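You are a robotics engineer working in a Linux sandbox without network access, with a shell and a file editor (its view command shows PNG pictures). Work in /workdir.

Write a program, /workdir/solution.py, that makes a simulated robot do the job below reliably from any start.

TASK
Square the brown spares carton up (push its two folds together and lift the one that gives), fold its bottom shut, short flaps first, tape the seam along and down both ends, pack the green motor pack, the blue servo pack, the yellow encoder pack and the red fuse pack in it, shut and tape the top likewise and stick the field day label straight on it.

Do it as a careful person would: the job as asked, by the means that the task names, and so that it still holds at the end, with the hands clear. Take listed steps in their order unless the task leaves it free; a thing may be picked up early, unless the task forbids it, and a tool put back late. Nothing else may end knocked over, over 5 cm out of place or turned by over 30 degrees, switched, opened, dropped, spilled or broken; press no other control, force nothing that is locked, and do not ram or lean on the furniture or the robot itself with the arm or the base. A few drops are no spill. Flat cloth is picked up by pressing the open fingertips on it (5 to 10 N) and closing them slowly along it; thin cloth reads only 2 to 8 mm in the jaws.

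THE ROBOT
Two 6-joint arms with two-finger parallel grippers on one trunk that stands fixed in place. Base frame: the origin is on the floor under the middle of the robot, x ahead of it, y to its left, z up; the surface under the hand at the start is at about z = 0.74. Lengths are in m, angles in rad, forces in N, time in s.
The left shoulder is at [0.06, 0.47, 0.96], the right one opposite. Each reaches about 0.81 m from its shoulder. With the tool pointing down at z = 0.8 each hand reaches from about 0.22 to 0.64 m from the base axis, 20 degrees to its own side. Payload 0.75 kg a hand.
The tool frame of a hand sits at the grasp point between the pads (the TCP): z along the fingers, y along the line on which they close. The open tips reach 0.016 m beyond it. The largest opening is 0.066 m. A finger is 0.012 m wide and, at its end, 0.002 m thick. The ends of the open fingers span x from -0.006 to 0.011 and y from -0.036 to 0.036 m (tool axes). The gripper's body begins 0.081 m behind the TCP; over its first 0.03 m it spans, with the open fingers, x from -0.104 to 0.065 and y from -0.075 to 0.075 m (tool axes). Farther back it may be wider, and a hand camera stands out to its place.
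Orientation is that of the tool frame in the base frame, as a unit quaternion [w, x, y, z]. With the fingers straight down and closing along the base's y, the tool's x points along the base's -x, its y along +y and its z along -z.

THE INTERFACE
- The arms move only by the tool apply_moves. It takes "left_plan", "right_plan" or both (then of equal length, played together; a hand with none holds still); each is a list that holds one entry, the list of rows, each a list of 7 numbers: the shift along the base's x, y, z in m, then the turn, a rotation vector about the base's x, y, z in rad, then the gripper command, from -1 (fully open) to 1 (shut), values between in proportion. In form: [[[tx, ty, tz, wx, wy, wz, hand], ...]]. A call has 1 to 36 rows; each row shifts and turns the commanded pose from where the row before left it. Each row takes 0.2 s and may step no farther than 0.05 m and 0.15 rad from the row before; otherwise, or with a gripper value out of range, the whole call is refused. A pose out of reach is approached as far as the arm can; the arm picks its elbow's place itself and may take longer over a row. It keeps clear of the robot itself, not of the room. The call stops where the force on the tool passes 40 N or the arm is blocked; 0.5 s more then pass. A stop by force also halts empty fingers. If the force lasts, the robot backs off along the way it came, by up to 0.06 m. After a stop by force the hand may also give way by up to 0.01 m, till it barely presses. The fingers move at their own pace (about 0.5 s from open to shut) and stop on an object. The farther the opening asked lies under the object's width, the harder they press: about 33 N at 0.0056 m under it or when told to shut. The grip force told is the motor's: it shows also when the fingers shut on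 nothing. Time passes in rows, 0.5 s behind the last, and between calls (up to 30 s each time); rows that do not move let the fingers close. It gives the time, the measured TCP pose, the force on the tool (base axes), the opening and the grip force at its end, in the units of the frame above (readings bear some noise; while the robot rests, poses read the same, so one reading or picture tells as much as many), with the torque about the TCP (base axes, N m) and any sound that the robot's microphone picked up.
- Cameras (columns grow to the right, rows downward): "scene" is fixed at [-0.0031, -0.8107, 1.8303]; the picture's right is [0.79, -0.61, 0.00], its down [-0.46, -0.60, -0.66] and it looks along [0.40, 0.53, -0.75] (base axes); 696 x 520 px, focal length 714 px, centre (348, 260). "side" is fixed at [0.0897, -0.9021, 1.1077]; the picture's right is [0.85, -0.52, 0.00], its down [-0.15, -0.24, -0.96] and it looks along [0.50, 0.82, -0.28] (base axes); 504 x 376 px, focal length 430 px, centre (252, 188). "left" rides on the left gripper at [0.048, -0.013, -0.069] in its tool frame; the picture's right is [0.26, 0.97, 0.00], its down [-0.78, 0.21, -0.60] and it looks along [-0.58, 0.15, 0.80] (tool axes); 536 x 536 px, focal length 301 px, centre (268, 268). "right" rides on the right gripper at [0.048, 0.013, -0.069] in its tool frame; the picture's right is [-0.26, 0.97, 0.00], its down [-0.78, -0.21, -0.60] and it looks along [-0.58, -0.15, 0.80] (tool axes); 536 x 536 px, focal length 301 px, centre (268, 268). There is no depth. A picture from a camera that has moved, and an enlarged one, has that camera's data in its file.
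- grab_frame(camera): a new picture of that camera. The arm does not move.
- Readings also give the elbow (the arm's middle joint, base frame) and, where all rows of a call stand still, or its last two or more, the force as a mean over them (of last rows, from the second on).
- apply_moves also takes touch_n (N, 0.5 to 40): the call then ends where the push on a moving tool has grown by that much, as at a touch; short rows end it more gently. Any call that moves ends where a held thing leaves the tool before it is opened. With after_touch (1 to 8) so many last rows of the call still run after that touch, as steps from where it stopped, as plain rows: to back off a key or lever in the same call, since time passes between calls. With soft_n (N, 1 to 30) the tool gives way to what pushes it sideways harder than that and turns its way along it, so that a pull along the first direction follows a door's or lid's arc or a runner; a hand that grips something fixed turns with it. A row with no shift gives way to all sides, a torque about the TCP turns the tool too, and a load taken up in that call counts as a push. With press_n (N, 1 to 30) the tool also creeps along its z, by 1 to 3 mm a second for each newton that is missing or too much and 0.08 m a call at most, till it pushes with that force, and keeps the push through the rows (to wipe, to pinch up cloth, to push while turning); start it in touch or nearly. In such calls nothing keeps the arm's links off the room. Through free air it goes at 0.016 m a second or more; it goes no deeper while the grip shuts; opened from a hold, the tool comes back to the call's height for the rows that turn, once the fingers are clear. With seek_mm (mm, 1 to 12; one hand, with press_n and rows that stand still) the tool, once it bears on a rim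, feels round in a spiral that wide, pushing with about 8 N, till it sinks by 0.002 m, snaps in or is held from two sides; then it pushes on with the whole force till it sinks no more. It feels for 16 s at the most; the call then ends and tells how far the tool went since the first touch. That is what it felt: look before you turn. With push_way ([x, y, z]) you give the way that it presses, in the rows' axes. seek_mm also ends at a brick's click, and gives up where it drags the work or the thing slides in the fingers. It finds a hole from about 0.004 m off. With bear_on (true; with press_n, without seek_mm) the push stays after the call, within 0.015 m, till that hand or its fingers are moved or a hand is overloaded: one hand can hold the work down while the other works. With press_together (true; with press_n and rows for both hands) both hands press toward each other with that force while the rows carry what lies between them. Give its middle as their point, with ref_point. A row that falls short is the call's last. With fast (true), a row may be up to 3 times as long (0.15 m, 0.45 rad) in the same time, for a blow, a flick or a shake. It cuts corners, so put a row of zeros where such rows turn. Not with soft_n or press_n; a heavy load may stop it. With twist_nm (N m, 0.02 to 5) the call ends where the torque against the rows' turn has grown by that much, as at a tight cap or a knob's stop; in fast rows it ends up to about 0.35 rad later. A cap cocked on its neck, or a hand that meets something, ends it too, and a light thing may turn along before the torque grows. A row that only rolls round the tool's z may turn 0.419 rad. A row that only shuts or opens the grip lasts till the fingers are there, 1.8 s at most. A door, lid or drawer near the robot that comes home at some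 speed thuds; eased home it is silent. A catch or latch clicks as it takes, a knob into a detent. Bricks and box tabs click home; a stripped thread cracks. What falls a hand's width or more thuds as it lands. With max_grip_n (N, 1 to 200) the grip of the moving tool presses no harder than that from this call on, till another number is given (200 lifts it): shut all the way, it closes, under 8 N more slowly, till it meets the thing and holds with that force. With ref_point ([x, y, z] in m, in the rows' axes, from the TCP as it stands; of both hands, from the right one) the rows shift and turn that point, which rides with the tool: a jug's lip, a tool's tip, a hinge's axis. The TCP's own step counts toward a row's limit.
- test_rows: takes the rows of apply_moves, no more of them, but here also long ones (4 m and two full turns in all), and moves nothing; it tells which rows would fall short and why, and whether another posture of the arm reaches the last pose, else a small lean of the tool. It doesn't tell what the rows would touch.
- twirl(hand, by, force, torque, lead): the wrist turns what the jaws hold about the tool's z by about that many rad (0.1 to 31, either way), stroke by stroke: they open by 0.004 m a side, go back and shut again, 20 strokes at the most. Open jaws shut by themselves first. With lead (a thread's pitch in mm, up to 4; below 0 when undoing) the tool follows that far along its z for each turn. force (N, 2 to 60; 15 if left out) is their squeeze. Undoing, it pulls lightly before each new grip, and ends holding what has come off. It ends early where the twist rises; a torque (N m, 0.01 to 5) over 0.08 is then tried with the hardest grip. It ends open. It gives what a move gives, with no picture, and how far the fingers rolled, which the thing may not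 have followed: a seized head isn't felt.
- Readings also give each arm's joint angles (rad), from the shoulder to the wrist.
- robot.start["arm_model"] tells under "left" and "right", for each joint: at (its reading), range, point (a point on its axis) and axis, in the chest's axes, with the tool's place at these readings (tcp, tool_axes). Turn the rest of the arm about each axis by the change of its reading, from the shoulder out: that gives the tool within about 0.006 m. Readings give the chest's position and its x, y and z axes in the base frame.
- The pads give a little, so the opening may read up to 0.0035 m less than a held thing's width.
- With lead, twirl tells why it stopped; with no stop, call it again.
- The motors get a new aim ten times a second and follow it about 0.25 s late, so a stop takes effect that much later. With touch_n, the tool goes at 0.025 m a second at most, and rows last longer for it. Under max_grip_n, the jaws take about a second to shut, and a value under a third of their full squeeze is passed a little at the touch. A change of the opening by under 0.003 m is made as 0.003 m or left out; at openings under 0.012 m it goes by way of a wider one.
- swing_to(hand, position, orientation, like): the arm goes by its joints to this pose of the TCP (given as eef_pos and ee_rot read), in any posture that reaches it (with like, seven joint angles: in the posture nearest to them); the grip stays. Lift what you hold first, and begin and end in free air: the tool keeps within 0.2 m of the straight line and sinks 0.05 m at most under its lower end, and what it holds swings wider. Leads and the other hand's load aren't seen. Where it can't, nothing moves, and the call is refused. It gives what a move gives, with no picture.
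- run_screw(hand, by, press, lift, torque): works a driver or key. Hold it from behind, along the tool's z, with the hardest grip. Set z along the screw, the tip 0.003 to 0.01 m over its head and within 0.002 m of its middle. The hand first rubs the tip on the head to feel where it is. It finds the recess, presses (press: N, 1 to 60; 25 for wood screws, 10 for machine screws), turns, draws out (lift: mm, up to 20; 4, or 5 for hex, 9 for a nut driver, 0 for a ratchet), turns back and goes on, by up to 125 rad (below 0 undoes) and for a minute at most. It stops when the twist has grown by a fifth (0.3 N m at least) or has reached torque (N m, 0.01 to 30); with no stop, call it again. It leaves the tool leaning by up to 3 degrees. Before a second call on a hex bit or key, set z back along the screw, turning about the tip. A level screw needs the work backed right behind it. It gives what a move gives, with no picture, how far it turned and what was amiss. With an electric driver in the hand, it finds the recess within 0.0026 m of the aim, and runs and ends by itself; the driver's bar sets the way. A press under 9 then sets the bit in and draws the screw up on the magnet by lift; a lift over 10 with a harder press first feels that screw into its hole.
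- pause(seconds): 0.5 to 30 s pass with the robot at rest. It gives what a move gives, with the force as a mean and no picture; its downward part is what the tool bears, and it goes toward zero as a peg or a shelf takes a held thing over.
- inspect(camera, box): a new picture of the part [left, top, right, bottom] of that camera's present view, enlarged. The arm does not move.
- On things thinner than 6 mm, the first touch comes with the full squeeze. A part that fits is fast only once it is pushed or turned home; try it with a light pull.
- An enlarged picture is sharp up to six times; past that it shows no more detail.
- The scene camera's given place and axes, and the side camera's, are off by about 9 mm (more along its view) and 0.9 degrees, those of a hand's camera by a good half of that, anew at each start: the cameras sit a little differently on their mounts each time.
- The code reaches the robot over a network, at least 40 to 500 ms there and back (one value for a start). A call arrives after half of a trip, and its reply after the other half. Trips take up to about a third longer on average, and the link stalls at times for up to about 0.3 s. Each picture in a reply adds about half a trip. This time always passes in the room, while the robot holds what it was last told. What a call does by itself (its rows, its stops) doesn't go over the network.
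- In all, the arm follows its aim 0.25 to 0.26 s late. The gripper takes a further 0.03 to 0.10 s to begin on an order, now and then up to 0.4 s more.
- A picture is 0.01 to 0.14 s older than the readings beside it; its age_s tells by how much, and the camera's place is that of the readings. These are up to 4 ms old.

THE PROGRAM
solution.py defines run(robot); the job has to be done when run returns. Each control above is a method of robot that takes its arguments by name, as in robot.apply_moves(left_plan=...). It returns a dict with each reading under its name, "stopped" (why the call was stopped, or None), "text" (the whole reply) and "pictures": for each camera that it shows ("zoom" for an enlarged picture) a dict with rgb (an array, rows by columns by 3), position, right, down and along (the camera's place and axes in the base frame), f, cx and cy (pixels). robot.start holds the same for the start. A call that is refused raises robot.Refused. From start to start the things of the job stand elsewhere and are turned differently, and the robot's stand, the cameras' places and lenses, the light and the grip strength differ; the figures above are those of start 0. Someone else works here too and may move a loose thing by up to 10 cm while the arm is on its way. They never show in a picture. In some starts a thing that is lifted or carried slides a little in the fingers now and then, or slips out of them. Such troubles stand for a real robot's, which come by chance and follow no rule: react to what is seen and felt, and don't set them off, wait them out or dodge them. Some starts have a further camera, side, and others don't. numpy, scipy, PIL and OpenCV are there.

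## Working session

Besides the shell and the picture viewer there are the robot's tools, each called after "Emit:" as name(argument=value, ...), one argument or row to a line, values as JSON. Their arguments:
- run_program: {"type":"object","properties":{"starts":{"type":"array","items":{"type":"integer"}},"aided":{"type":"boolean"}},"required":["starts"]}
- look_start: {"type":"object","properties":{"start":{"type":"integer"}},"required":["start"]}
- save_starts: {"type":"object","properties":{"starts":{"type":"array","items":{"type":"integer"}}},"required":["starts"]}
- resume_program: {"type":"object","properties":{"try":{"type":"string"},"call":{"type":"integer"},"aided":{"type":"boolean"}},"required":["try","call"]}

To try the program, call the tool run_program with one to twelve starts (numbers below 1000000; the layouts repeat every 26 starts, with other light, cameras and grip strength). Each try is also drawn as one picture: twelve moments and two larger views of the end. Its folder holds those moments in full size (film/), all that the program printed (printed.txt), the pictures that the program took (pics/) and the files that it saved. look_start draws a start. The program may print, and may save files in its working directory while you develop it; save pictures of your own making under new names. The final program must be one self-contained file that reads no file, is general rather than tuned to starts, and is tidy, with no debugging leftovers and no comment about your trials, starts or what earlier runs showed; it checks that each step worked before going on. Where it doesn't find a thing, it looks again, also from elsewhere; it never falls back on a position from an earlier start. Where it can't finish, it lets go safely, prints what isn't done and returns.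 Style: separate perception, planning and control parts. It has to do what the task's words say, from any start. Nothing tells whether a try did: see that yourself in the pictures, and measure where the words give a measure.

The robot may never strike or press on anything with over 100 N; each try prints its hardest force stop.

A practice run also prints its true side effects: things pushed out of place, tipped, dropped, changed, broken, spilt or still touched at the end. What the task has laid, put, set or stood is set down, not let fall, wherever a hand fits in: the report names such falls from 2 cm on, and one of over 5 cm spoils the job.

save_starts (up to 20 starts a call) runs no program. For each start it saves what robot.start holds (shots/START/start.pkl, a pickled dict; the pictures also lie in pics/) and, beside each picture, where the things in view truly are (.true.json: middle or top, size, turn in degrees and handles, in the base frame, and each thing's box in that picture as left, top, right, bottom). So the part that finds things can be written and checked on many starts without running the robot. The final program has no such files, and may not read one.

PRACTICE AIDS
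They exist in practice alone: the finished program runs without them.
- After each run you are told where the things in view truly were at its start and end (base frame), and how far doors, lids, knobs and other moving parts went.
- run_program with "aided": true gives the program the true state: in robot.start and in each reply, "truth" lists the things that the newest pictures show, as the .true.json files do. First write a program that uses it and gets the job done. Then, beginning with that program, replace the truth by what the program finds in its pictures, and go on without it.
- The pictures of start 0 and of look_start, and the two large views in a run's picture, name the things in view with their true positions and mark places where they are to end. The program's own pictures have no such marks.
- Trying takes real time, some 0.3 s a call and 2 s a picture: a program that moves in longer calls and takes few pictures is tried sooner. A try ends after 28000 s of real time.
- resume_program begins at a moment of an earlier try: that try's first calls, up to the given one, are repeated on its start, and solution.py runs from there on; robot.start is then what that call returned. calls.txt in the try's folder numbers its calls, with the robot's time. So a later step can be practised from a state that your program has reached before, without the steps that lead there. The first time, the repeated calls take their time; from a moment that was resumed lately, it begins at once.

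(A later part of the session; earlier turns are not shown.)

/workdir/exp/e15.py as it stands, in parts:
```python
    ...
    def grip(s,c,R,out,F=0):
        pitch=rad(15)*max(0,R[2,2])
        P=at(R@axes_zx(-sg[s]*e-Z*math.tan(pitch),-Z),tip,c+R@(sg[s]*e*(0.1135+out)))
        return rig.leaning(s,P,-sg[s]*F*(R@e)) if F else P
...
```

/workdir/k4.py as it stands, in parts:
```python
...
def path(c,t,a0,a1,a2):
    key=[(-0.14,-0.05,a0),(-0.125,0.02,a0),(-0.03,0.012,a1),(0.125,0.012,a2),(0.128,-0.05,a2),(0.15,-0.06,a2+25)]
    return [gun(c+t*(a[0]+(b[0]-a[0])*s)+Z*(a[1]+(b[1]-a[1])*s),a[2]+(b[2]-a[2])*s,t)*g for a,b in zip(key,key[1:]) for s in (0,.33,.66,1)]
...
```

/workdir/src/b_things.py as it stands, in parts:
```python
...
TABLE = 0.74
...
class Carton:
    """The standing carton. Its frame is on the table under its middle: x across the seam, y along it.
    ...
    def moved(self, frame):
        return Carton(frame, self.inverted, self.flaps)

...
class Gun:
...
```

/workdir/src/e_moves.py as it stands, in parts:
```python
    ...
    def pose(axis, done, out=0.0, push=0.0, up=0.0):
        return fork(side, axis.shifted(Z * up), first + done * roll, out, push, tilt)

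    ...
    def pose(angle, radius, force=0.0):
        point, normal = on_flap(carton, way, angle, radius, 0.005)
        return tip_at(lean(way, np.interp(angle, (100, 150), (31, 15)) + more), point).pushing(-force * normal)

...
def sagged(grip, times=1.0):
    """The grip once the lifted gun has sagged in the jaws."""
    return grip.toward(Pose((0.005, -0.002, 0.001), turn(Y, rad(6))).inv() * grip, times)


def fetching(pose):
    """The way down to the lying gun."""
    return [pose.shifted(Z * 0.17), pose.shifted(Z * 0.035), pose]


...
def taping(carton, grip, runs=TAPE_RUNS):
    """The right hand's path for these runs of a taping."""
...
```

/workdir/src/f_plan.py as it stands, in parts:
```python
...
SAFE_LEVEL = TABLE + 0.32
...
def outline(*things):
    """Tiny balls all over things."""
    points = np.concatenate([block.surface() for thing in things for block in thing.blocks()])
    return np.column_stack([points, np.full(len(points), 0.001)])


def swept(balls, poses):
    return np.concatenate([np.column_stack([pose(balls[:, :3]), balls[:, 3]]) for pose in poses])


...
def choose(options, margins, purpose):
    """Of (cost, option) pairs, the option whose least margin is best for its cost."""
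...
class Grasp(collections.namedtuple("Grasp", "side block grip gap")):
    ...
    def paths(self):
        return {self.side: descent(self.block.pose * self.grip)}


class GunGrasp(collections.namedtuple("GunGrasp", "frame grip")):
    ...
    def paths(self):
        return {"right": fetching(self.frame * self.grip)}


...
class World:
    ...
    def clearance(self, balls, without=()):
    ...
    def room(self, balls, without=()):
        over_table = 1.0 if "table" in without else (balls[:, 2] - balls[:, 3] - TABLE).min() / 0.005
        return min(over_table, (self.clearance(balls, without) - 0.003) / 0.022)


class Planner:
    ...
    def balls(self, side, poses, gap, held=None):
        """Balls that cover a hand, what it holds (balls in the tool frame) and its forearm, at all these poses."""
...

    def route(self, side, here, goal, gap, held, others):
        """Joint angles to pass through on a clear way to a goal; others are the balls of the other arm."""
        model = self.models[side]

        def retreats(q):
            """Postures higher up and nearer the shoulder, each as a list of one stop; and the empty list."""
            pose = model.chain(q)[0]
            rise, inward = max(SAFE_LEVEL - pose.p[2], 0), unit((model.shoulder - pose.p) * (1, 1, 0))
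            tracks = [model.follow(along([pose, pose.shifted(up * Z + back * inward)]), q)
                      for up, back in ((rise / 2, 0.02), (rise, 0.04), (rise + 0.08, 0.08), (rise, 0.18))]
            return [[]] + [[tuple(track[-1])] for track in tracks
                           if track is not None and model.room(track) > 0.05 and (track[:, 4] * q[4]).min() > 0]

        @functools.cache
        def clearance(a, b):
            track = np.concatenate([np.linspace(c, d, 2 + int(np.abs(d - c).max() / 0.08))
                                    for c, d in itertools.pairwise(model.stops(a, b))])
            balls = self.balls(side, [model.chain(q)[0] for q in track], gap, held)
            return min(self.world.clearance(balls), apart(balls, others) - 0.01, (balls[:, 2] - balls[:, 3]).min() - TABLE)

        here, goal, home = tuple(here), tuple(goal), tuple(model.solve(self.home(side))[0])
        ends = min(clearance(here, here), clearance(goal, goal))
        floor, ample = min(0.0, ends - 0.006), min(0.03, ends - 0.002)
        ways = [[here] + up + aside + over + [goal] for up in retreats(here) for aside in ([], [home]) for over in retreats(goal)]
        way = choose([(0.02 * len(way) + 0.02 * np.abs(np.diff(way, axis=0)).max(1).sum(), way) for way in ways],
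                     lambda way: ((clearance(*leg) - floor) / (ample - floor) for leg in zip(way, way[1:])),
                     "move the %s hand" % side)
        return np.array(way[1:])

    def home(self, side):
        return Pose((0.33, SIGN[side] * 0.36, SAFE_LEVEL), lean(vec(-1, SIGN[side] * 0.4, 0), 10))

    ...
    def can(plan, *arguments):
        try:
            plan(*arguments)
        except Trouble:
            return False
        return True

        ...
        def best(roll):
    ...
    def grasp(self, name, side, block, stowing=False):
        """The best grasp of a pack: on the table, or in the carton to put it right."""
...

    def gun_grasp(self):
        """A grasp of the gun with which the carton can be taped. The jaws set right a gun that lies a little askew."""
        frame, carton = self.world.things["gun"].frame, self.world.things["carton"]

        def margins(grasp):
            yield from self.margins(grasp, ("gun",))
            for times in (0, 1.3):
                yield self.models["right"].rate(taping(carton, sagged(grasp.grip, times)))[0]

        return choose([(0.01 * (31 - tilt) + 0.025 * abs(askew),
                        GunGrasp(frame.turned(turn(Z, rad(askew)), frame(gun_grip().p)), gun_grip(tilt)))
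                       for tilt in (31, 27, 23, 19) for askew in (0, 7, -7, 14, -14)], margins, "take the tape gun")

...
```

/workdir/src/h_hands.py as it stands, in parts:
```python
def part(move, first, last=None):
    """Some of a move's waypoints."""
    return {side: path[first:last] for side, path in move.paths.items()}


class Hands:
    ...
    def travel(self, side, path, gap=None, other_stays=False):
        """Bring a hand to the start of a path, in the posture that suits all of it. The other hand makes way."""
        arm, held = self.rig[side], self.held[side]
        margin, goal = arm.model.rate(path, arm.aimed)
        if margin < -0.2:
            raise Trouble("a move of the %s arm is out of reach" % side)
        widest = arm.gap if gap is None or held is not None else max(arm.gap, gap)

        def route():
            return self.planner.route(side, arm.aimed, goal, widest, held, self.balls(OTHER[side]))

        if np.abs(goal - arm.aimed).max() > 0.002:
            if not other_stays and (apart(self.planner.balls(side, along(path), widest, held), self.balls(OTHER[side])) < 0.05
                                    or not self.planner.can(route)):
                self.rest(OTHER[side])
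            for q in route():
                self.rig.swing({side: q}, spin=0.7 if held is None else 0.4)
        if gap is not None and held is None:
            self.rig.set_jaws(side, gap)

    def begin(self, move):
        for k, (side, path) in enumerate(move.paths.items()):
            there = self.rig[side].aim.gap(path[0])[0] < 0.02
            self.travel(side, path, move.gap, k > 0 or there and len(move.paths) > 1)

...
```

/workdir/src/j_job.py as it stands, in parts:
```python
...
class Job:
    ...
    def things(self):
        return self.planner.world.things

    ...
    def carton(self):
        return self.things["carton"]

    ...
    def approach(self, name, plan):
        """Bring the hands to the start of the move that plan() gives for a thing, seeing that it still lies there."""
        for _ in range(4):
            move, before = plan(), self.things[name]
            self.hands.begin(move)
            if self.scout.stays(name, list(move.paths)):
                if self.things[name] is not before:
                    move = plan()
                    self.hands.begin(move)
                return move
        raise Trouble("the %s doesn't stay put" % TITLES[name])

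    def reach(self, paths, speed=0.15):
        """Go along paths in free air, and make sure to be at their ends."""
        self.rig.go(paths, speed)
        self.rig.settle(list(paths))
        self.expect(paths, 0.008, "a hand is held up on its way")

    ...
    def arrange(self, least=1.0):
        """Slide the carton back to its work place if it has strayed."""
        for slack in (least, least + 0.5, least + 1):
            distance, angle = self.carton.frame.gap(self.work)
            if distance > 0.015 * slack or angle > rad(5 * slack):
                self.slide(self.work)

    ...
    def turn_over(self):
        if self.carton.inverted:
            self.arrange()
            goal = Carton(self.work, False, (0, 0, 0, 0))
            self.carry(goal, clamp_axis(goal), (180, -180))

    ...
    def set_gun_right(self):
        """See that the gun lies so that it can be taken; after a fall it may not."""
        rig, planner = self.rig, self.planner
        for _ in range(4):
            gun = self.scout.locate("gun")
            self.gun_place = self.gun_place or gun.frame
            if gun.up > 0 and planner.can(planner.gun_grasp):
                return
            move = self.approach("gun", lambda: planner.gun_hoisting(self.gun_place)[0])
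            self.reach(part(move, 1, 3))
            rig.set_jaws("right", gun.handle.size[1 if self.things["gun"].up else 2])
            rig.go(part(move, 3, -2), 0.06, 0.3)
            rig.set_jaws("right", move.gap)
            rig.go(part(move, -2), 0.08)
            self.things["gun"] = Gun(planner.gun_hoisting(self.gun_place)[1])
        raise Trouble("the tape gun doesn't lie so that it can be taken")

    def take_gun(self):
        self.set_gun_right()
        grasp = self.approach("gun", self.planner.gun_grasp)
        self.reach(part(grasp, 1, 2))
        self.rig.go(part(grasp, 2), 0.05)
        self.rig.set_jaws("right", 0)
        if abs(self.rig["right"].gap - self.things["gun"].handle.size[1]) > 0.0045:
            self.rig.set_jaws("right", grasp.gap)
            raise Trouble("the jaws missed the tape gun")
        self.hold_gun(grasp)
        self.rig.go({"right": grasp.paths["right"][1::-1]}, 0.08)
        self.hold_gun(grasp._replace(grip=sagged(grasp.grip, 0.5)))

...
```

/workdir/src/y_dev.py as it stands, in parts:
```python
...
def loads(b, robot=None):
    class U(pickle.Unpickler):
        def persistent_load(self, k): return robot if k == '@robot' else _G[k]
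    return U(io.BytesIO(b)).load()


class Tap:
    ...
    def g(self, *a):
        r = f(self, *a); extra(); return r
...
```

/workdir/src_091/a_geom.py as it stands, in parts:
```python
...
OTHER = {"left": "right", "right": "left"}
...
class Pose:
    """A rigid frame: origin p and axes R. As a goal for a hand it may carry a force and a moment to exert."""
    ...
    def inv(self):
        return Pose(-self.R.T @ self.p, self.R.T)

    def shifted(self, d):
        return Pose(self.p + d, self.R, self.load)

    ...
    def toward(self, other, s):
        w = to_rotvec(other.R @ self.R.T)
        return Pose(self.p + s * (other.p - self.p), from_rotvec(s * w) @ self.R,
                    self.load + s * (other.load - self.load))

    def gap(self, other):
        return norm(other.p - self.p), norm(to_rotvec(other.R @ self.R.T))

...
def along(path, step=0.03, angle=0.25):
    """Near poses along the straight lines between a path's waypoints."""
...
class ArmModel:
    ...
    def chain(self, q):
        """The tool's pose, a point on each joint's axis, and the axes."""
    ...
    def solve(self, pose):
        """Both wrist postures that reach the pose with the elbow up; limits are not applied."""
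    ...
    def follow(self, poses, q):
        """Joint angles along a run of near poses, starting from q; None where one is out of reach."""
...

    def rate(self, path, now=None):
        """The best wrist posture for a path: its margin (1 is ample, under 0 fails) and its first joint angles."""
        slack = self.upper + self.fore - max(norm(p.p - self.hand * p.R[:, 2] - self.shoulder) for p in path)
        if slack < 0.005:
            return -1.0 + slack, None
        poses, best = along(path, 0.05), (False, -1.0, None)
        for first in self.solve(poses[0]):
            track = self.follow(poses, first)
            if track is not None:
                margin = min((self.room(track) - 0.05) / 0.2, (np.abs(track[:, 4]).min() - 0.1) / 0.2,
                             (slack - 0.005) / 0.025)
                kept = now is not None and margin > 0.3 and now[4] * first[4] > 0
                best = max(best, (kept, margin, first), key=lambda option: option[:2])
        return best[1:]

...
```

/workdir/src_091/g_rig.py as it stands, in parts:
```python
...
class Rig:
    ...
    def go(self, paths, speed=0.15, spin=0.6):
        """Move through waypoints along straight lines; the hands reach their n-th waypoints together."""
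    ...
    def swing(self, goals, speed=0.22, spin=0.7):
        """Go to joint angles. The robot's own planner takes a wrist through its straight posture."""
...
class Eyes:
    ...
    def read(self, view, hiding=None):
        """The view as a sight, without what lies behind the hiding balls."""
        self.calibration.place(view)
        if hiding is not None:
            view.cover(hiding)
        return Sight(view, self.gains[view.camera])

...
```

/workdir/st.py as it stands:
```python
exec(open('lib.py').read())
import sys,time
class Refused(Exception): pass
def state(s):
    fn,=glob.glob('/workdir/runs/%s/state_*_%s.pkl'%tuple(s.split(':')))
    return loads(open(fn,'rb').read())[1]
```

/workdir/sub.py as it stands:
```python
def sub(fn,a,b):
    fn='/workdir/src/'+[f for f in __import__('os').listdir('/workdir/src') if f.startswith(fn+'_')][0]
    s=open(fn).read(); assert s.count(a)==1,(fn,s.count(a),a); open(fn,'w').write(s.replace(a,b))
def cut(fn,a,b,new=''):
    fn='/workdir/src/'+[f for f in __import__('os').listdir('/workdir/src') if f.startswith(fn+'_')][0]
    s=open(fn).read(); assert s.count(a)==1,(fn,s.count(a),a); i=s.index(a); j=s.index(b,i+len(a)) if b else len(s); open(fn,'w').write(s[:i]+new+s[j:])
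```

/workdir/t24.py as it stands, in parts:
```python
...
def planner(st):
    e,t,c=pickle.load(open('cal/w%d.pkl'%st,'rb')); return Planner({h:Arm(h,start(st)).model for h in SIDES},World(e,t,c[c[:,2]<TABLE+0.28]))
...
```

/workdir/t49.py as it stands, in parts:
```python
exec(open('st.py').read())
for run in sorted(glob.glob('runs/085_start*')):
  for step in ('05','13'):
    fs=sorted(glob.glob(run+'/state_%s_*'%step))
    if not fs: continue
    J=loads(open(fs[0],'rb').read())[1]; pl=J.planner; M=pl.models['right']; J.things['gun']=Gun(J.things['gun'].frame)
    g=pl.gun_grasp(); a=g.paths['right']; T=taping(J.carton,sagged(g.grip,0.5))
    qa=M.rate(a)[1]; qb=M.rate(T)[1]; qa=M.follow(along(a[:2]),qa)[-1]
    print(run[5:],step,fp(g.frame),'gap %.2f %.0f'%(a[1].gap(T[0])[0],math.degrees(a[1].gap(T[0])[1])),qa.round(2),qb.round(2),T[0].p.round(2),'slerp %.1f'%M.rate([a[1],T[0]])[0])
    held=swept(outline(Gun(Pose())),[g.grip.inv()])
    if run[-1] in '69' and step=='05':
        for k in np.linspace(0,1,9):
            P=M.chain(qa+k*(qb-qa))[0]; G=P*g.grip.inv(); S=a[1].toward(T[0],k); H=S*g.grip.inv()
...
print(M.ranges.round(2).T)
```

```bash
cd /workdir; sed -i "s/    g=pl.gun_grasp();/    J.things['carton']=Carton(J.work,step=='05',np.radians((90,90,50,50))); g=pl.gun_grasp();/" t49.py; python3 t49.py
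```

```text
085_start0 05 (0.550 -0.585 1.8) gap 0.48 141 [-0.37  0.47  1.99  0.87  0.27 -1.21] [ 0.64 -0.23  1.92  2.42 -0.57  0.29] [ 0.46 -0.26  1.13] slerp -1.0
085_start1 05 (0.603 -0.551 10.6) gap 0.48 144 [-0.29  0.58  1.77  0.69  0.38 -1.07] [ 0.59 -0.1   1.78  2.59 -0.49  0.07] [ 0.5  -0.24  1.13] slerp -1.0
085_start2 05 (0.574 -0.548 -5.9) gap 0.46 136 [-0.21  0.5   1.87  0.11  0.38 -0.2 ] [ 0.6  -0.27  2.02 -0.9   0.36 -2.69] [ 0.46 -0.26  1.13] slerp -1.0
085_start3 05 (0.486 -0.711 5.3) gap 0.58 143 [-0.76  0.51  1.91  0.89  0.52 -1.6 ] [ 0.64 -0.23  1.92  2.42 -0.57  0.29] [ 0.46 -0.26  1.13] slerp -1.0
085_start3 13 (0.485 -0.710 5.5) gap 0.54 144 [-0.76  0.51  1.91  0.9   0.52 -1.6 ] [ 0.64 -0.18  2.11 -1.11  0.41 -2.42] [ 0.46 -0.26  1.06] slerp -1.0
085_start4 05 (0.589 -0.692 6.0) gap 0.57 144 [-0.58  0.68  1.58  0.66  0.55 -1.2 ] [ 0.64 -0.23  1.92  2.42 -0.57  0.29] [ 0.46 -0.26  1.13] slerp -1.0
085_start4 13 (0.589 -0.693 5.8) gap 0.53 144 [-0.58  0.68  1.58  0.66  0.55 -1.19] [ 0.64 -0.18  2.11 -1.11  0.41 -2.42] [ 0.46 -0.26  1.06] slerp -1.0
085_start5 05 (0.549 -0.634 22.6) gap 0.53 156 [-0.57  0.6   1.73  0.79  0.64 -1.57] [ 0.64 -0.23  1.92  2.42 -0.57  0.29] [ 0.46 -0.26  1.13] slerp -1.0
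085_start6 05 (0.524 -0.618 5.1) gap 0.51 143 [-0.5   0.46  2.02  0.97  0.35 -1.46] [ 0.66 -0.26  1.94  2.4  -0.58  0.32] [ 0.45 -0.26  1.13] slerp -1.0
    [ 0.49 -0.64  0.8 ] gun x [ 1.   0.1 -0. ] z [ 0. -0.  1.] low 0.03 | [ 0.49 -0.64  0.8 ] [ 1.   0.1 -0. ] [0. 0. 1.] low 0.04 [-0.5  0.5  2.   1.   0.4 -1.5]
    [ 0.54 -0.6   0.85] gun x [ 1.  -0.2  0.1] z [-0.2 -0.1  1. ] low 0.08 | [ 0.48 -0.59  0.84] [ 1.  -0.1 -0. ] [-0.  -0.2  1. ] low 0.06 [-0.4  0.3  2.1  0.9  0.4 -1. ]
    [ 0.57 -0.55  0.91] gun x [ 0.9 -0.4  0.2] z [-0.3 -0.2  0.9] low 0.13 | [ 0.48 -0.54  0.88] [ 0.9 -0.3 -0.1] [-0.1 -0.4  0.9] low 0.09 [-0.4  0.2  2.1  0.9  0.5 -0.6]
    [ 0.58 -0.5   0.96] gun x [ 0.8 -0.6  0.2] z [-0.5 -0.3  0.8] low 0.18 | [ 0.47 -0.5   0.92] [ 0.9 -0.5 -0.2] [-0.2 -0.6  0.8] low 0.10 [-0.3  0.   2.2  0.9  0.5 -0.2]
    [ 0.58 -0.45  1.01] gun x [ 0.6 -0.8  0.1] z [-0.6 -0.4  0.6] low 0.23 | [ 0.47 -0.45  0.96] [ 0.7 -0.6 -0.3] [-0.3 -0.7  0.6] low 0.12 [-0.1 -0.1  2.2  0.9  0.5  0.2]
    [ 0.57 -0.4   1.05] gun x [ 0.5 -0.9 -0.1] z [-0.7 -0.5  0.5] low 0.24 | [ 0.46 -0.4   1.01] [ 0.6 -0.7 -0.5] [-0.5 -0.8  0.5] low 0.13 [ 0.  -0.2  2.2  0.8  0.4  0.8]
    [ 0.54 -0.35  1.09] gun x [ 0.4 -0.8 -0.4] z [-0.8 -0.5  0.3] low 0.23 | [ 0.46 -0.36  1.05] [ 0.4 -0.6 -0.6] [-0.6 -0.7  0.3] low 0.15 [ 0.2 -0.3  2.2  0.4  0.3  1.6]
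    [ 0.5  -0.3   1.11] gun x [ 0.3 -0.7 -0.7] z [-0.8 -0.5  0.1] low 0.21 | [ 0.45 -0.31  1.09] [ 0.3 -0.6 -0.8] [-0.8 -0.6  0.2] low 0.17 [ 0.4 -0.3  2.1 -0.4  0.4  2.7]
    [ 0.45 -0.26  1.13] gun x [ 0.2 -0.4 -0.9] z [-0.9 -0.5  0. ] low 0.20 | [ 0.45 -0.26  1.13] [ 0.2 -0.4 -0.9] [-0.9 -0.5  0. ] low 0.20 [ 0.7 -0.3  1.9 -0.7  0.6 -2.8]
085_start6 13 (0.522 -0.617 6.0) gap 0.46 144 [-0.5   0.46  2.02  0.98  0.36 -1.48] [ 0.66 -0.2   2.14 -1.12  0.43 -2.4 ] [ 0.45 -0.26  1.06] slerp -1.0
085_start7 05 (0.615 -0.552 0.7) gap 0.47 140 [-0.24  0.58  1.77  0.46  0.29 -0.66] [ 0.64 -0.23  1.92  2.42 -0.57  0.29] [ 0.46 -0.26  1.13] slerp -1.0
085_start7 13 (0.615 -0.554 8.4) gap 0.43 146 [-0.28  0.6   1.73  0.62  0.38 -0.96] [ 0.64 -0.18  2.11 -1.11  0.41 -2.42] [ 0.46 -0.26  1.06] slerp -1.0
085_start9 05 (0.503 -0.659 11.6) gap 0.54 148 [-0.65  0.49  1.94  0.92  0.51 -1.63] [ 0.66 -0.26  1.94  2.4  -0.58  0.32] [ 0.45 -0.26  1.13] slerp -1.0
    [ 0.47 -0.68  0.8 ] gun x [ 1.   0.2 -0. ] z [0. 0. 1.] low 0.03 | [ 0.47 -0.68  0.8 ] [ 1.   0.2 -0. ] [0. 0. 1.] low 0.04 [-0.6  0.5  1.9  0.9  0.5 -1.6]
    [ 0.53 -0.64  0.85] gun x [ 1.  -0.1  0.2] z [-0.2 -0.1  1. ] low 0.08 | [ 0.47 -0.63  0.84] [ 1. -0. -0.] [-0.  -0.2  1. ] low 0.07 [-0.6  0.3  2.   0.9  0.6 -1.2]
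    [ 0.57 -0.59  0.91] gun x [ 0.9 -0.3  0.3] z [-0.3 -0.2  0.9] low 0.13 | [ 0.47 -0.58  0.88] [ 1.  -0.2 -0.1] [-0.1 -0.4  0.9] low 0.09 [-0.5  0.2  2.1  1.   0.6 -0.8]
    [ 0.59 -0.53  0.96] gun x [ 0.8 -0.5  0.3] z [-0.5 -0.3  0.8] low 0.18 | [ 0.46 -0.53  0.92] [ 0.9 -0.4 -0.2] [-0.2 -0.6  0.8] low 0.11 [-0.4  0.   2.2  1.   0.6 -0.5]
    [ 0.6  -0.47  1.02] gun x [ 0.7 -0.7  0.2] z [-0.6 -0.4  0.7] low 0.24 | [ 0.46 -0.47  0.96] [ 0.8 -0.6 -0.3] [-0.3 -0.7  0.6] low 0.12 [-0.3 -0.1  2.2  1.   0.6 -0. ]
    [ 0.58 -0.41  1.06] gun x [ 0.5 -0.8 -0. ] z [-0.7 -0.5  0.5] low 0.26 | [ 0.46 -0.42  1.01] [ 0.6 -0.6 -0.4] [-0.4 -0.8  0.5] low 0.14 [-0.1 -0.2  2.3  1.   0.5  0.5]
    [ 0.55 -0.36  1.09] gun x [ 0.4 -0.8 -0.3] z [-0.8 -0.5  0.3] low 0.24 | [ 0.45 -0.37  1.05] [ 0.5 -0.6 -0.6] [-0.6 -0.7  0.3] low 0.15 [ 0.2 -0.3  2.2  0.6  0.3  1.4]
    [ 0.51 -0.31  1.12] gun x [ 0.3 -0.7 -0.7] z [-0.8 -0.5  0.1] low 0.22 | [ 0.45 -0.31  1.09] [ 0.3 -0.6 -0.8] [-0.8 -0.6  0.2] low 0.17 [ 0.4 -0.3  2.1 -0.3  0.3  2.7]
    [ 0.45 -0.26  1.13] gun x [ 0.2 -0.4 -0.9] z [-0.9 -0.5  0. ] low 0.20 | [ 0.45 -0.26  1.13] [ 0.2 -0.4 -0.9] [-0.9 -0.5  0. ] low 0.20 [ 0.7 -0.3  1.9 -0.7  0.6 -2.8]
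085_start9 13 (0.502 -0.658 12.0) gap 0.50 148 [-0.65  0.49  1.94  0.92  0.51 -1.63] [ 0.66 -0.2   2.14 -1.12  0.43 -2.4 ] [ 0.45 -0.26  1.06] slerp -1.0
[[-3.05 -1.82  0.03 -3.05 -1.83 -3.05]
 [ 3.05  1.22  3.11  3.05  2.2   3.05]]
```

```bash
cd /workdir; cat > /tmp/ed.py <<'EOF'
from sub import *
sub('f', '''    def route(self, side, here, goal, gap, held, others):
        """Joint angles to pass through on a clear way to a goal; others are the balls of the other arm."""
        model = self.models[side]
''', '''    def route(self, side, here, goal, gap, held, others, heavy):
        """Joint angles to pass through on a clear way to a goal; others are the balls of the other arm."""
        model = self.models[side]

        def lowered(k):
            """The posture a part of the way along in which what the hand holds is no higher than it has to be."""
            q = np.add(here, k * np.subtract(goal, here))
            point = model.chain(here)[0].toward(model.chain(goal)[0], k).p
            for point[2] in np.arange(TABLE + 0.07, SAFE_LEVEL + 0.1, 0.02):
                for _ in range(3):
                    for solution in model.solve(Pose(point, model.chain(q)[0].R))[:1]:
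                        q[:3] = solution[:3]
                if clearance(tuple(q), tuple(q)) > 0.04:
                    break
            return tuple(q)
''')
sub('f', '''        way = choose([(0.02 * len(way) + 0.02 * np.abs(np.diff(way, axis=0)).max(1).sum(), way) for way in ways],
                     lambda way''', '''        options = [(0.02 * len(way) + 0.02 * np.abs(np.diff(way, axis=0)).max(1).sum(), way) for way in ways]
        if heavy and np.abs(np.subtract(goal, here)).max() > 0.8:
            options.append((-0.5, [here, *map(lowered, np.linspace(0, 1, 7)[1:-1]), goal]))
        way = choose(options, lambda way''')
sub('f', '''(clearance(*leg) - floor) / (ample - floor) for leg in zip(way, way[1:])),
                     "move''', '''(clearance(*leg) - floor) / (ample - floor) for leg in zip(way, way[1:])),
                     "move''')
sub('h', "self.balls(OTHER[side]))\n\n        if np.abs", "self.balls(OTHER[side]), arm.weight > 0)\n\n        if np.abs")
sub('e', '''    return [pose.shifted(Z * 0.17), pose.shifted(Z * 0.035), pose]''', '''    return [pose.shifted(Z * 0.17), pose.shifted(Z * 0.055), pose]''')
sub('j', '''        self.rig.go({"right": grasp.paths["right"][1::-1]}, 0.08)
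''', '''        self.rig.go(part(grasp, 1, 2), 0.08)
''')
sub('j', '''        self.hands.begin(move)
        self.reach({"right": path[1]})
        self.rig.go({"right": path[2]}, 0.03)''', '''        self.hands.travel("right", path[1:])
        self.reach({"right": path[1]})
        self.rig.go({"right": path[2]}, 0.04)''')
sub('f', "for askew in (0, 7, -7, 14, -14)], margins", "for askew in (0, 7, -7)], margins")
sub('j', '''    def take_gun(self):
        self.set_gun_right()
''', '''    def take_gun(self):
''')
sub('j', '''            self.arrange()
            self.take_gun()''', '''            self.set_gun_right()
            self.arrange()
            self.take_gun()''')
sub('f', '''        frame, carton = self.world.things["gun"].frame, self.world.things["carton"]
''', '''        frame = self.world.things["gun"].frame
''')
sub('f', "def gun_grasp(self):", "def gun_grasp(self, carton):")
sub('j', "planner.can(planner.gun_grasp):", "planner.can(planner.gun_grasp, self.carton.moved(self.work)):")
sub('j', 'self.approach("gun", self.planner.gun_grasp)', 'self.approach("gun", lambda: self.planner.gun_grasp(self.carton))')
EOF
PYTHONPATH=. python3 /tmp/ed.py; grep -n "gun_grasp\|\.route(" *.py exp/*.py | grep -v "^solution" | head -20
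cat > t49.py <<'EOF'
exec(open('st.py').read())
for run in sorted(glob.glob('runs/085_start*')):
  for step in ('05','13'):
    fs=sorted(glob.glob(run+'/state_%s_*'%step))
    if not fs: continue
    J=loads(open(fs[0],'rb').read())[1]; pl=J.planner; M=pl.models['right']; J.things['gun']=Gun(J.things['gun'].frame)
    J.things['carton']=Carton(J.work,step=='05',np.radians((90,90,50,50))); g=pl.gun_grasp(J.carton); a=g.paths['right']; grip=sagged(g.grip,0.5); T=taping(J.carton,grip)
    qa=M.rate(a)[1]; qa=M.follow(along(a[:2]),qa)[-1]; qb=M.rate(T,qa)[1]; pl.world.lifted='gun'
    held=swept(outline(Gun(Pose())),[grip.inv()]); others=pl.balls('left',[pl.home('left')],0.066)
    qc=M.follow(along(T),qb)[-1]; qd=M.rate(a[1:],qc)[1]
    for u,v in ((qa,qb),(qc,qd)):
        t=time.time(); W=pl.route('right',u,v,0.02,held,others,True)
        print(run[5:],step,'%.1fs'%(time.time()-t),len(W),' '.join('(%.2f %.2f|%.2f q5 %.1f)'%(*M.chain(q)[0].p[:2],M.chain(q)[0](held[:,:3])[:,2].min()-TABLE,q[4]) for q in W), 'room %.2f'%M.room(W))
EOF
python3 t49.py
```

```text
t49.py:7:    J.things['carton']=Carton(J.work,step=='05',np.radians((90,90,50,50))); g=pl.gun_grasp(); a=g.paths['right']; T=taping(J.carton,sagged(g.grip,0.5))
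085_start0 05 0.7s 3 (0.34 -0.55|0.29 q5 1.0) (0.30 -0.34|0.20 q5 0.9) (0.46 -0.26|0.20 q5 0.6) room 0.16
085_start0 05 0.6s 3 (0.30 -0.34|0.22 q5 1.0) (0.44 -0.58|0.37 q5 1.2) (0.51 -0.60|0.05 q5 0.3) room 0.25
085_start1 05 0.1s 6 (0.57 -0.52|0.07 q5 0.3) (0.56 -0.46|0.06 q5 0.1) (0.54 -0.41|0.16 q5 -0.0) (0.52 -0.35|0.15 q5 -0.2) (0.51 -0.29|0.14 q5 -0.3) (0.50 -0.24|0.20 q5 -0.5) room 0.45
085_start1 05 0.2s 6 (0.50 -0.28|0.16 q5 -0.5) (0.52 -0.34|0.21 q5 -0.5) (0.53 -0.40|0.20 q5 -0.5) (0.56 -0.46|0.07 q5 -0.5) (0.56 -0.52|0.07 q5 -0.4) (0.57 -0.58|0.05 q5 -0.4) room 0.53
085_start2 05 0.6s 3 (0.36 -0.53|0.29 q5 1.1) (0.30 -0.34|0.20 q5 0.7) (0.46 -0.26|0.20 q5 0.4) room 0.28
085_start2 05 0.5s 3 (0.30 -0.34|0.22 q5 0.8) (0.36 -0.53|0.29 q5 1.1) (0.53 -0.56|0.05 q5 0.4) room 0.31
085_start3 05 0.2s 6 (0.45 -0.66|0.05 q5 0.6) (0.46 -0.58|0.05 q5 0.6) (0.46 -0.50|0.15 q5 0.6) (0.46 -0.42|0.24 q5 0.6) (0.46 -0.34|0.22 q5 0.6) (0.46 -0.26|0.20 q5 0.6) room 0.16
085_start3 05 0.2s 6 (0.45 -0.33|0.22 q5 0.6) (0.45 -0.41|0.23 q5 0.6) (0.45 -0.49|0.17 q5 0.6) (0.45 -0.57|0.05 q5 0.6) (0.45 -0.65|0.05 q5 0.6) (0.45 -0.73|0.05 q5 0.6) room 0.38
085_start3 13 0.2s 6 (0.45 -0.65|0.04 q5 0.5) (0.46 -0.58|0.04 q5 0.5) (0.46 -0.50|0.06 q5 0.5) (0.46 -0.42|0.20 q5 0.5) (0.46 -0.34|0.20 q5 0.4) (0.46 -0.26|0.13 q5 0.4) room 0.59
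085_start3 13 0.2s 6 (0.45 -0.33|0.19 q5 0.5) (0.45 -0.41|0.19 q5 0.5) (0.45 -0.49|0.10 q5 0.5) (0.45 -0.57|0.05 q5 0.5) (0.45 -0.65|0.05 q5 0.5) (0.45 -0.73|0.05 q5 0.6) room 0.69
085_start4 05 0.2s 6 (0.54 -0.64|0.25 q5 0.6) (0.52 -0.56|0.05 q5 0.6) (0.51 -0.49|0.05 q5 0.6) (0.49 -0.41|0.24 q5 0.6) (0.48 -0.34|0.22 q5 0.6) (0.46 -0.26|0.20 q5 0.6) room 0.20
085_start4 05 0.6s 3 (0.30 -0.34|0.22 q5 1.0) (0.48 -0.68|0.37 q5 1.4) (0.55 -0.71|0.05 q5 0.6) room 0.29
085_start4 13 0.2s 6 (0.54 -0.64|0.25 q5 0.6) (0.53 -0.56|0.04 q5 0.5) (0.51 -0.49|0.04 q5 0.5) (0.49 -0.41|0.18 q5 0.5) (0.48 -0.34|0.20 q5 0.4) (0.46 -0.26|0.13 q5 0.4) room 0.63
085_start4 13 0.2s 6 (0.47 -0.33|0.20 q5 0.5) (0.49 -0.41|0.17 q5 0.5) (0.51 -0.48|0.04 q5 0.5) (0.52 -0.56|0.04 q5 0.6) (0.54 -0.64|0.25 q5 0.6) (0.55 -0.71|0.05 q5 0.6) room 0.58
085_start5 05 0.4s 2 (0.45 -0.63|0.37 q5 1.4) (0.46 -0.26|0.20 q5 0.6) room 0.20
085_start5 05 0.4s 3 (0.30 -0.34|0.22 q5 1.0) (0.45 -0.63|0.37 q5 1.4) (0.52 -0.66|0.05 q5 0.7) room 0.29
085_start6 05 1.2s 3 (0.32 -0.57|0.29 q5 1.1) (0.29 -0.35|0.20 q5 0.9) (0.45 -0.26|0.20 q5 0.6) room 0.21
085_start6 05 1.0s 3 (0.29 -0.34|0.22 q5 1.0) (0.41 -0.61|0.37 q5 1.3) (0.49 -0.64|0.05 q5 0.4) room 0.31
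085_start6 13 0.3s 6 (0.48 -0.58|0.05 q5 0.4) (0.48 -0.51|0.05 q5 0.4) (0.47 -0.45|0.17 q5 0.4) (0.46 -0.39|0.20 q5 0.4) (0.46 -0.32|0.20 q5 0.4) (0.45 -0.26|0.13 q5 0.4) room 0.64
085_start6 13 0.3s 6 (0.45 -0.32|0.20 q5 0.5) (0.46 -0.38|0.20 q5 0.5) (0.47 -0.44|0.17 q5 0.5) (0.48 -0.51|0.05 q5 0.4) (0.48 -0.57|0.05 q5 0.4) (0.49 -0.64|0.05 q5 0.4) room 0.76
085_start7 05 0.5s 3 (0.50 -0.56|0.37 q5 1.2) (0.30 -0.34|0.20 q5 0.9) (0.46 -0.26|0.20 q5 0.6) room 0.20
085_start7 05 0.5s 3 (0.30 -0.34|0.22 q5 1.0) (0.50 -0.56|0.37 q5 1.2) (0.58 -0.57|0.05 q5 0.3) room 0.29
085_start7 13 0.1s 6 (0.56 -0.52|0.05 q5 0.4) (0.54 -0.47|0.05 q5 0.4) (0.52 -0.42|0.13 q5 0.4) (0.50 -0.37|0.21 q5 0.4) (0.48 -0.31|0.20 q5 0.4) (0.46 -0.26|0.13 q5 0.4) room 0.63
085_start7 13 0.1s 6 (0.48 -0.30|0.20 q5 0.5) (0.50 -0.36|0.20 q5 0.5) (0.52 -0.41|0.15 q5 0.5) (0.54 -0.47|0.05 q5 0.4) (0.56 -0.52|0.05 q5 0.4) (0.58 -0.58|0.05 q5 0.4) room 0.66
085_start9 05 0.2s 2 (0.40 -0.65|0.37 q5 1.4) (0.45 -0.26|0.20 q5 0.6) room 0.21
085_start9 05 0.4s 3 (0.29 -0.34|0.22 q5 1.0) (0.40 -0.65|0.37 q5 1.4) (0.47 -0.68|0.05 q5 0.5) room 0.30
085_start9 13 0.1s 6 (0.47 -0.61|0.04 q5 0.5) (0.47 -0.54|0.04 q5 0.5) (0.46 -0.47|0.15 q5 0.5) (0.46 -0.40|0.20 q5 0.5) (0.45 -0.33|0.20 q5 0.4) (0.45 -0.26|0.13 q5 0.4) room 0.63
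085_start9 13 0.1s 6 (0.45 -0.32|0.19 q5 0.5) (0.45 -0.40|0.19 q5 0.5) (0.46 -0.47|0.17 q5 0.5) (0.46 -0.54|0.05 q5 0.5) (0.47 -0.61|0.05 q5 0.5) (0.47 -0.68|0.05 q5 0.5) room 0.72
```

```bash
cd /workdir; cat > /tmp/ed.py <<'EOF'
from sub import *
sub('a', '''    def rate(self, path, now=None):''', '''    def turning(self, a, b):
        """The angle through which the tool turns on the way between two postures."""
        poses = [self.chain(q)[0] for q in np.linspace(a, b, 13)]
        return sum(c.gap(d)[1] for c, d in itertools.pairwise(poses))

    def rate(self, path, now=None):''')
sub('h', '''        widest = arm.gap if''', '''        if arm.weight:
            goal = min(goal, arm.model.rate(path, -arm.aimed)[1], key=functools.partial(arm.model.turning, arm.aimed))
        widest = arm.gap if''')
sub('h', '''"""Bring a hand to the start of a path, in the posture that suits all of it. The other hand makes way."""''',
 '''"""Bring a hand to the start of a path, in the posture that suits all of it. The other hand makes way.

        A heavy thing is carried low, and turned the short way round.
        """''')
EOF
PYTHONPATH=. python3 /tmp/ed.py
python3 - <<'EOF'
s=open('/workdir/t49.py').read()
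s=s.replace("qb=M.rate(T,qa)[1];","best=lambda T,q: min(M.rate(T,q)[1],M.rate(T,-q)[1],key=lambda g:M.turning(q,g)); qb=best(T,qa); print('   margins %.1f %.1f'%(M.rate(T,qa)[0],M.rate(T,-qa)[0]));").replace("qd=M.rate(a[1:],qc)[1]","qd=best(a[1:],qc)")
open('/workdir/t49.py','w').write(s)
EOF
python3 t49.py; grep -c "swing.*right" runs/085_start[367]/log.txt; grep -h "swing_\|jump" runs/085_start[367]/log.txt | grep -i "gun\|tape" | head
```

```text
   margins 0.6 0.9
085_start0 05 0.1s 6 (0.51 -0.55|0.07 q5 0.2) (0.51 -0.49|0.06 q5 0.0) (0.49 -0.43|0.16 q5 -0.1) (0.48 -0.37|0.15 q5 -0.3) (0.47 -0.32|0.14 q5 -0.4) (0.46 -0.26|0.20 q5 -0.6) room 0.64
085_start0 05 0.1s 6 (0.47 -0.31|0.14 q5 -0.5) (0.48 -0.37|0.18 q5 -0.3) (0.49 -0.43|0.19 q5 -0.2) (0.51 -0.49|0.07 q5 -0.0) (0.51 -0.55|0.07 q5 0.1) (0.51 -0.60|0.05 q5 0.3) room 0.79
   margins 0.5 0.5
085_start1 05 0.1s 6 (0.57 -0.52|0.07 q5 0.3) (0.56 -0.46|0.06 q5 0.1) (0.54 -0.41|0.16 q5 -0.0) (0.52 -0.35|0.15 q5 -0.2) (0.51 -0.29|0.14 q5 -0.3) (0.50 -0.24|0.20 q5 -0.5) room 0.45
085_start1 05 0.1s 6 (0.51 -0.28|0.14 q5 -0.4) (0.52 -0.34|0.18 q5 -0.2) (0.53 -0.40|0.19 q5 -0.1) (0.56 -0.46|0.06 q5 0.1) (0.57 -0.52|0.07 q5 0.3) (0.57 -0.58|0.05 q5 0.4) room 0.69
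   margins 0.2 0.2
085_start2 05 0.5s 3 (0.36 -0.53|0.29 q5 1.1) (0.30 -0.34|0.20 q5 0.7) (0.46 -0.26|0.20 q5 0.4) room 0.28
085_start2 05 0.5s 3 (0.30 -0.34|0.22 q5 0.8) (0.36 -0.53|0.29 q5 1.1) (0.53 -0.56|0.05 q5 0.4) room 0.31
   margins 0.6 0.9
085_start3 05 0.1s 6 (0.45 -0.66|0.16 q5 0.4) (0.47 -0.58|0.05 q5 0.2) (0.46 -0.50|0.07 q5 -0.0) (0.46 -0.42|0.14 q5 -0.2) (0.46 -0.34|0.10 q5 -0.4) (0.46 -0.26|0.20 q5 -0.6) room 0.61
085_start3 05 0.1s 6 (0.45 -0.33|0.15 q5 -0.4) (0.46 -0.41|0.15 q5 -0.2) (0.48 -0.49|0.04 q5 -0.0) (0.47 -0.58|0.06 q5 0.2) (0.45 -0.65|0.13 q5 0.4) (0.45 -0.73|0.05 q5 0.6) room 0.73
   margins 0.6 0.6
085_start3 13 0.1s 6 (0.45 -0.65|0.17 q5 0.4) (0.45 -0.58|0.06 q5 0.2) (0.46 -0.50|0.06 q5 0.1) (0.46 -0.42|0.06 q5 -0.1) (0.46 -0.34|0.06 q5 -0.2) (0.46 -0.26|0.13 q5 -0.4) room 0.72
085_start3 13 0.1s 6 (0.46 -0.33|0.06 q5 -0.3) (0.46 -0.41|0.05 q5 -0.1) (0.46 -0.49|0.06 q5 0.0) (0.46 -0.58|0.05 q5 0.2) (0.45 -0.65|0.13 q5 0.4) (0.45 -0.73|0.05 q5 0.6) room 0.72
   margins 0.8 0.9
085_start4 05 0.1s 6 (0.54 -0.64|0.07 q5 0.4) (0.54 -0.57|0.05 q5 0.2) (0.51 -0.49|0.06 q5 0.0) (0.49 -0.41|0.15 q5 -0.2) (0.48 -0.34|0.12 q5 -0.4) (0.46 -0.26|0.20 q5 -0.6) room 0.60
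085_start4 05 0.2s 6 (0.47 -0.33|0.13 q5 -0.4) (0.49 -0.40|0.16 q5 -0.2) (0.51 -0.48|0.07 q5 -0.0) (0.54 -0.56|0.06 q5 0.2) (0.54 -0.64|0.07 q5 0.4) (0.55 -0.71|0.05 q5 0.6) room 0.58
   margins 0.6 0.6
085_start4 13 0.1s 6 (0.54 -0.64|0.06 q5 0.4) (0.52 -0.56|0.05 q5 0.3) (0.51 -0.49|0.05 q5 0.1) (0.49 -0.41|0.05 q5 -0.1) (0.48 -0.34|0.05 q5 -0.2) (0.46 -0.26|0.13 q5 -0.4) room 0.74
085_start4 13 0.1s 6 (0.47 -0.33|0.06 q5 -0.3) (0.49 -0.41|0.06 q5 -0.1) (0.51 -0.48|0.05 q5 0.0) (0.53 -0.56|0.04 q5 0.2) (0.54 -0.64|0.06 q5 0.4) (0.55 -0.71|0.05 q5 0.6) room 0.58
   margins 0.8 0.9
085_start5 05 0.1s 6 (0.52 -0.60|0.07 q5 0.5) (0.52 -0.53|0.06 q5 0.3) (0.50 -0.46|0.07 q5 0.1) (0.48 -0.39|0.16 q5 -0.2) (0.47 -0.33|0.12 q5 -0.4) (0.46 -0.26|0.20 q5 -0.6) room 0.64
085_start5 05 0.1s 6 (0.47 -0.32|0.15 q5 -0.4) (0.48 -0.39|0.17 q5 -0.2) (0.51 -0.46|0.04 q5 0.0) (0.51 -0.53|0.06 q5 0.2) (0.52 -0.60|0.07 q5 0.5) (0.52 -0.66|0.05 q5 0.7) room 0.67
   margins 0.8 0.9
085_start6 05 0.2s 6 (0.49 -0.58|0.07 q5 0.2) (0.49 -0.52|0.06 q5 0.1) (0.47 -0.45|0.07 q5 -0.1) (0.47 -0.39|0.16 q5 -0.3) (0.46 -0.32|0.12 q5 -0.4) (0.45 -0.26|0.20 q5 -0.6) room 0.62
085_start6 05 0.2s 1 (0.49 -0.64|0.05 q5 0.4) room 0.81
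   margins 0.7 0.7
085_start6 13 0.2s 6 (0.49 -0.58|0.06 q5 0.3) (0.49 -0.51|0.05 q5 0.1) (0.47 -0.45|0.06 q5 -0.0) (0.47 -0.39|0.06 q5 -0.2) (0.46 -0.32|0.06 q5 -0.3) (0.45 -0.26|0.13 q5 -0.4) room 0.76
085_start6 13 0.2s 6 (0.45 -0.31|0.08 q5 -0.4) (0.46 -0.38|0.07 q5 -0.2) (0.47 -0.44|0.06 q5 -0.1) (0.49 -0.51|0.05 q5 0.1) (0.49 -0.58|0.06 q5 0.2) (0.49 -0.64|0.05 q5 0.4) room 0.76
   margins 0.8 0.9
085_start7 05 0.1s 6 (0.57 -0.52|0.07 q5 0.2) (0.56 -0.47|0.06 q5 0.0) (0.52 -0.42|0.13 q5 -0.1) (0.50 -0.36|0.15 q5 -0.3) (0.48 -0.31|0.14 q5 -0.4) (0.46 -0.26|0.20 q5 -0.6) room 0.64
085_start7 05 0.1s 6 (0.48 -0.30|0.14 q5 -0.5) (0.50 -0.36|0.16 q5 -0.3) (0.52 -0.41|0.21 q5 -0.2) (0.56 -0.46|0.06 q5 0.0) (0.57 -0.52|0.07 q5 0.2) (0.58 -0.57|0.05 q5 0.3) room 0.68
   margins 0.6 0.6
085_start7 13 0.1s 6 (0.57 -0.53|0.06 q5 0.3) (0.55 -0.47|0.04 q5 0.1) (0.52 -0.42|0.05 q5 0.0) (0.50 -0.37|0.05 q5 -0.1) (0.48 -0.31|0.05 q5 -0.3) (0.46 -0.26|0.13 q5 -0.4) room 0.77
085_start7 13 0.1s 6 (0.48 -0.30|0.08 q5 -0.3) (0.50 -0.36|0.06 q5 -0.2) (0.52 -0.41|0.06 q5 -0.0) (0.55 -0.47|0.05 q5 0.1) (0.57 -0.52|0.07 q5 0.3) (0.58 -0.58|0.05 q5 0.4) room 0.66
   margins 0.8 0.9
085_start9 05 0.1s 6 (0.47 -0.62|0.07 q5 0.4) (0.48 -0.55|0.06 q5 0.2) (0.47 -0.47|0.07 q5 -0.0) (0.46 -0.40|0.14 q5 -0.2) (0.46 -0.33|0.12 q5 -0.4) (0.45 -0.26|0.20 q5 -0.6) room 0.60
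085_start9 05 0.1s 6 (0.45 -0.32|0.15 q5 -0.5) (0.46 -0.39|0.17 q5 -0.3) (0.48 -0.47|0.04 q5 -0.1) (0.48 -0.54|0.06 q5 0.1) (0.47 -0.62|0.07 q5 0.3) (0.47 -0.68|0.05 q5 0.5) room 0.74
   margins 0.7 0.7
085_start9 13 0.1s 6 (0.47 -0.62|0.06 q5 0.4) (0.47 -0.55|0.04 q5 0.2) (0.46 -0.47|0.06 q5 0.1) (0.46 -0.40|0.06 q5 -0.1) (0.46 -0.33|0.06 q5 -0.3) (0.45 -0.26|0.13 q5 -0.4) room 0.72
085_start9 13 0.1s 6 (0.45 -0.32|0.06 q5 -0.3) (0.46 -0.39|0.05 q5 -0.2) (0.46 -0.47|0.06 q5 0.0) (0.47 -0.54|0.05 q5 0.2) (0.47 -0.61|0.06 q5 0.4) (0.47 -0.68|0.05 q5 0.5) room 0.73
runs/085_start3/log.txt:6
runs/085_start6/log.txt:4
runs/085_start7/log.txt:8
```

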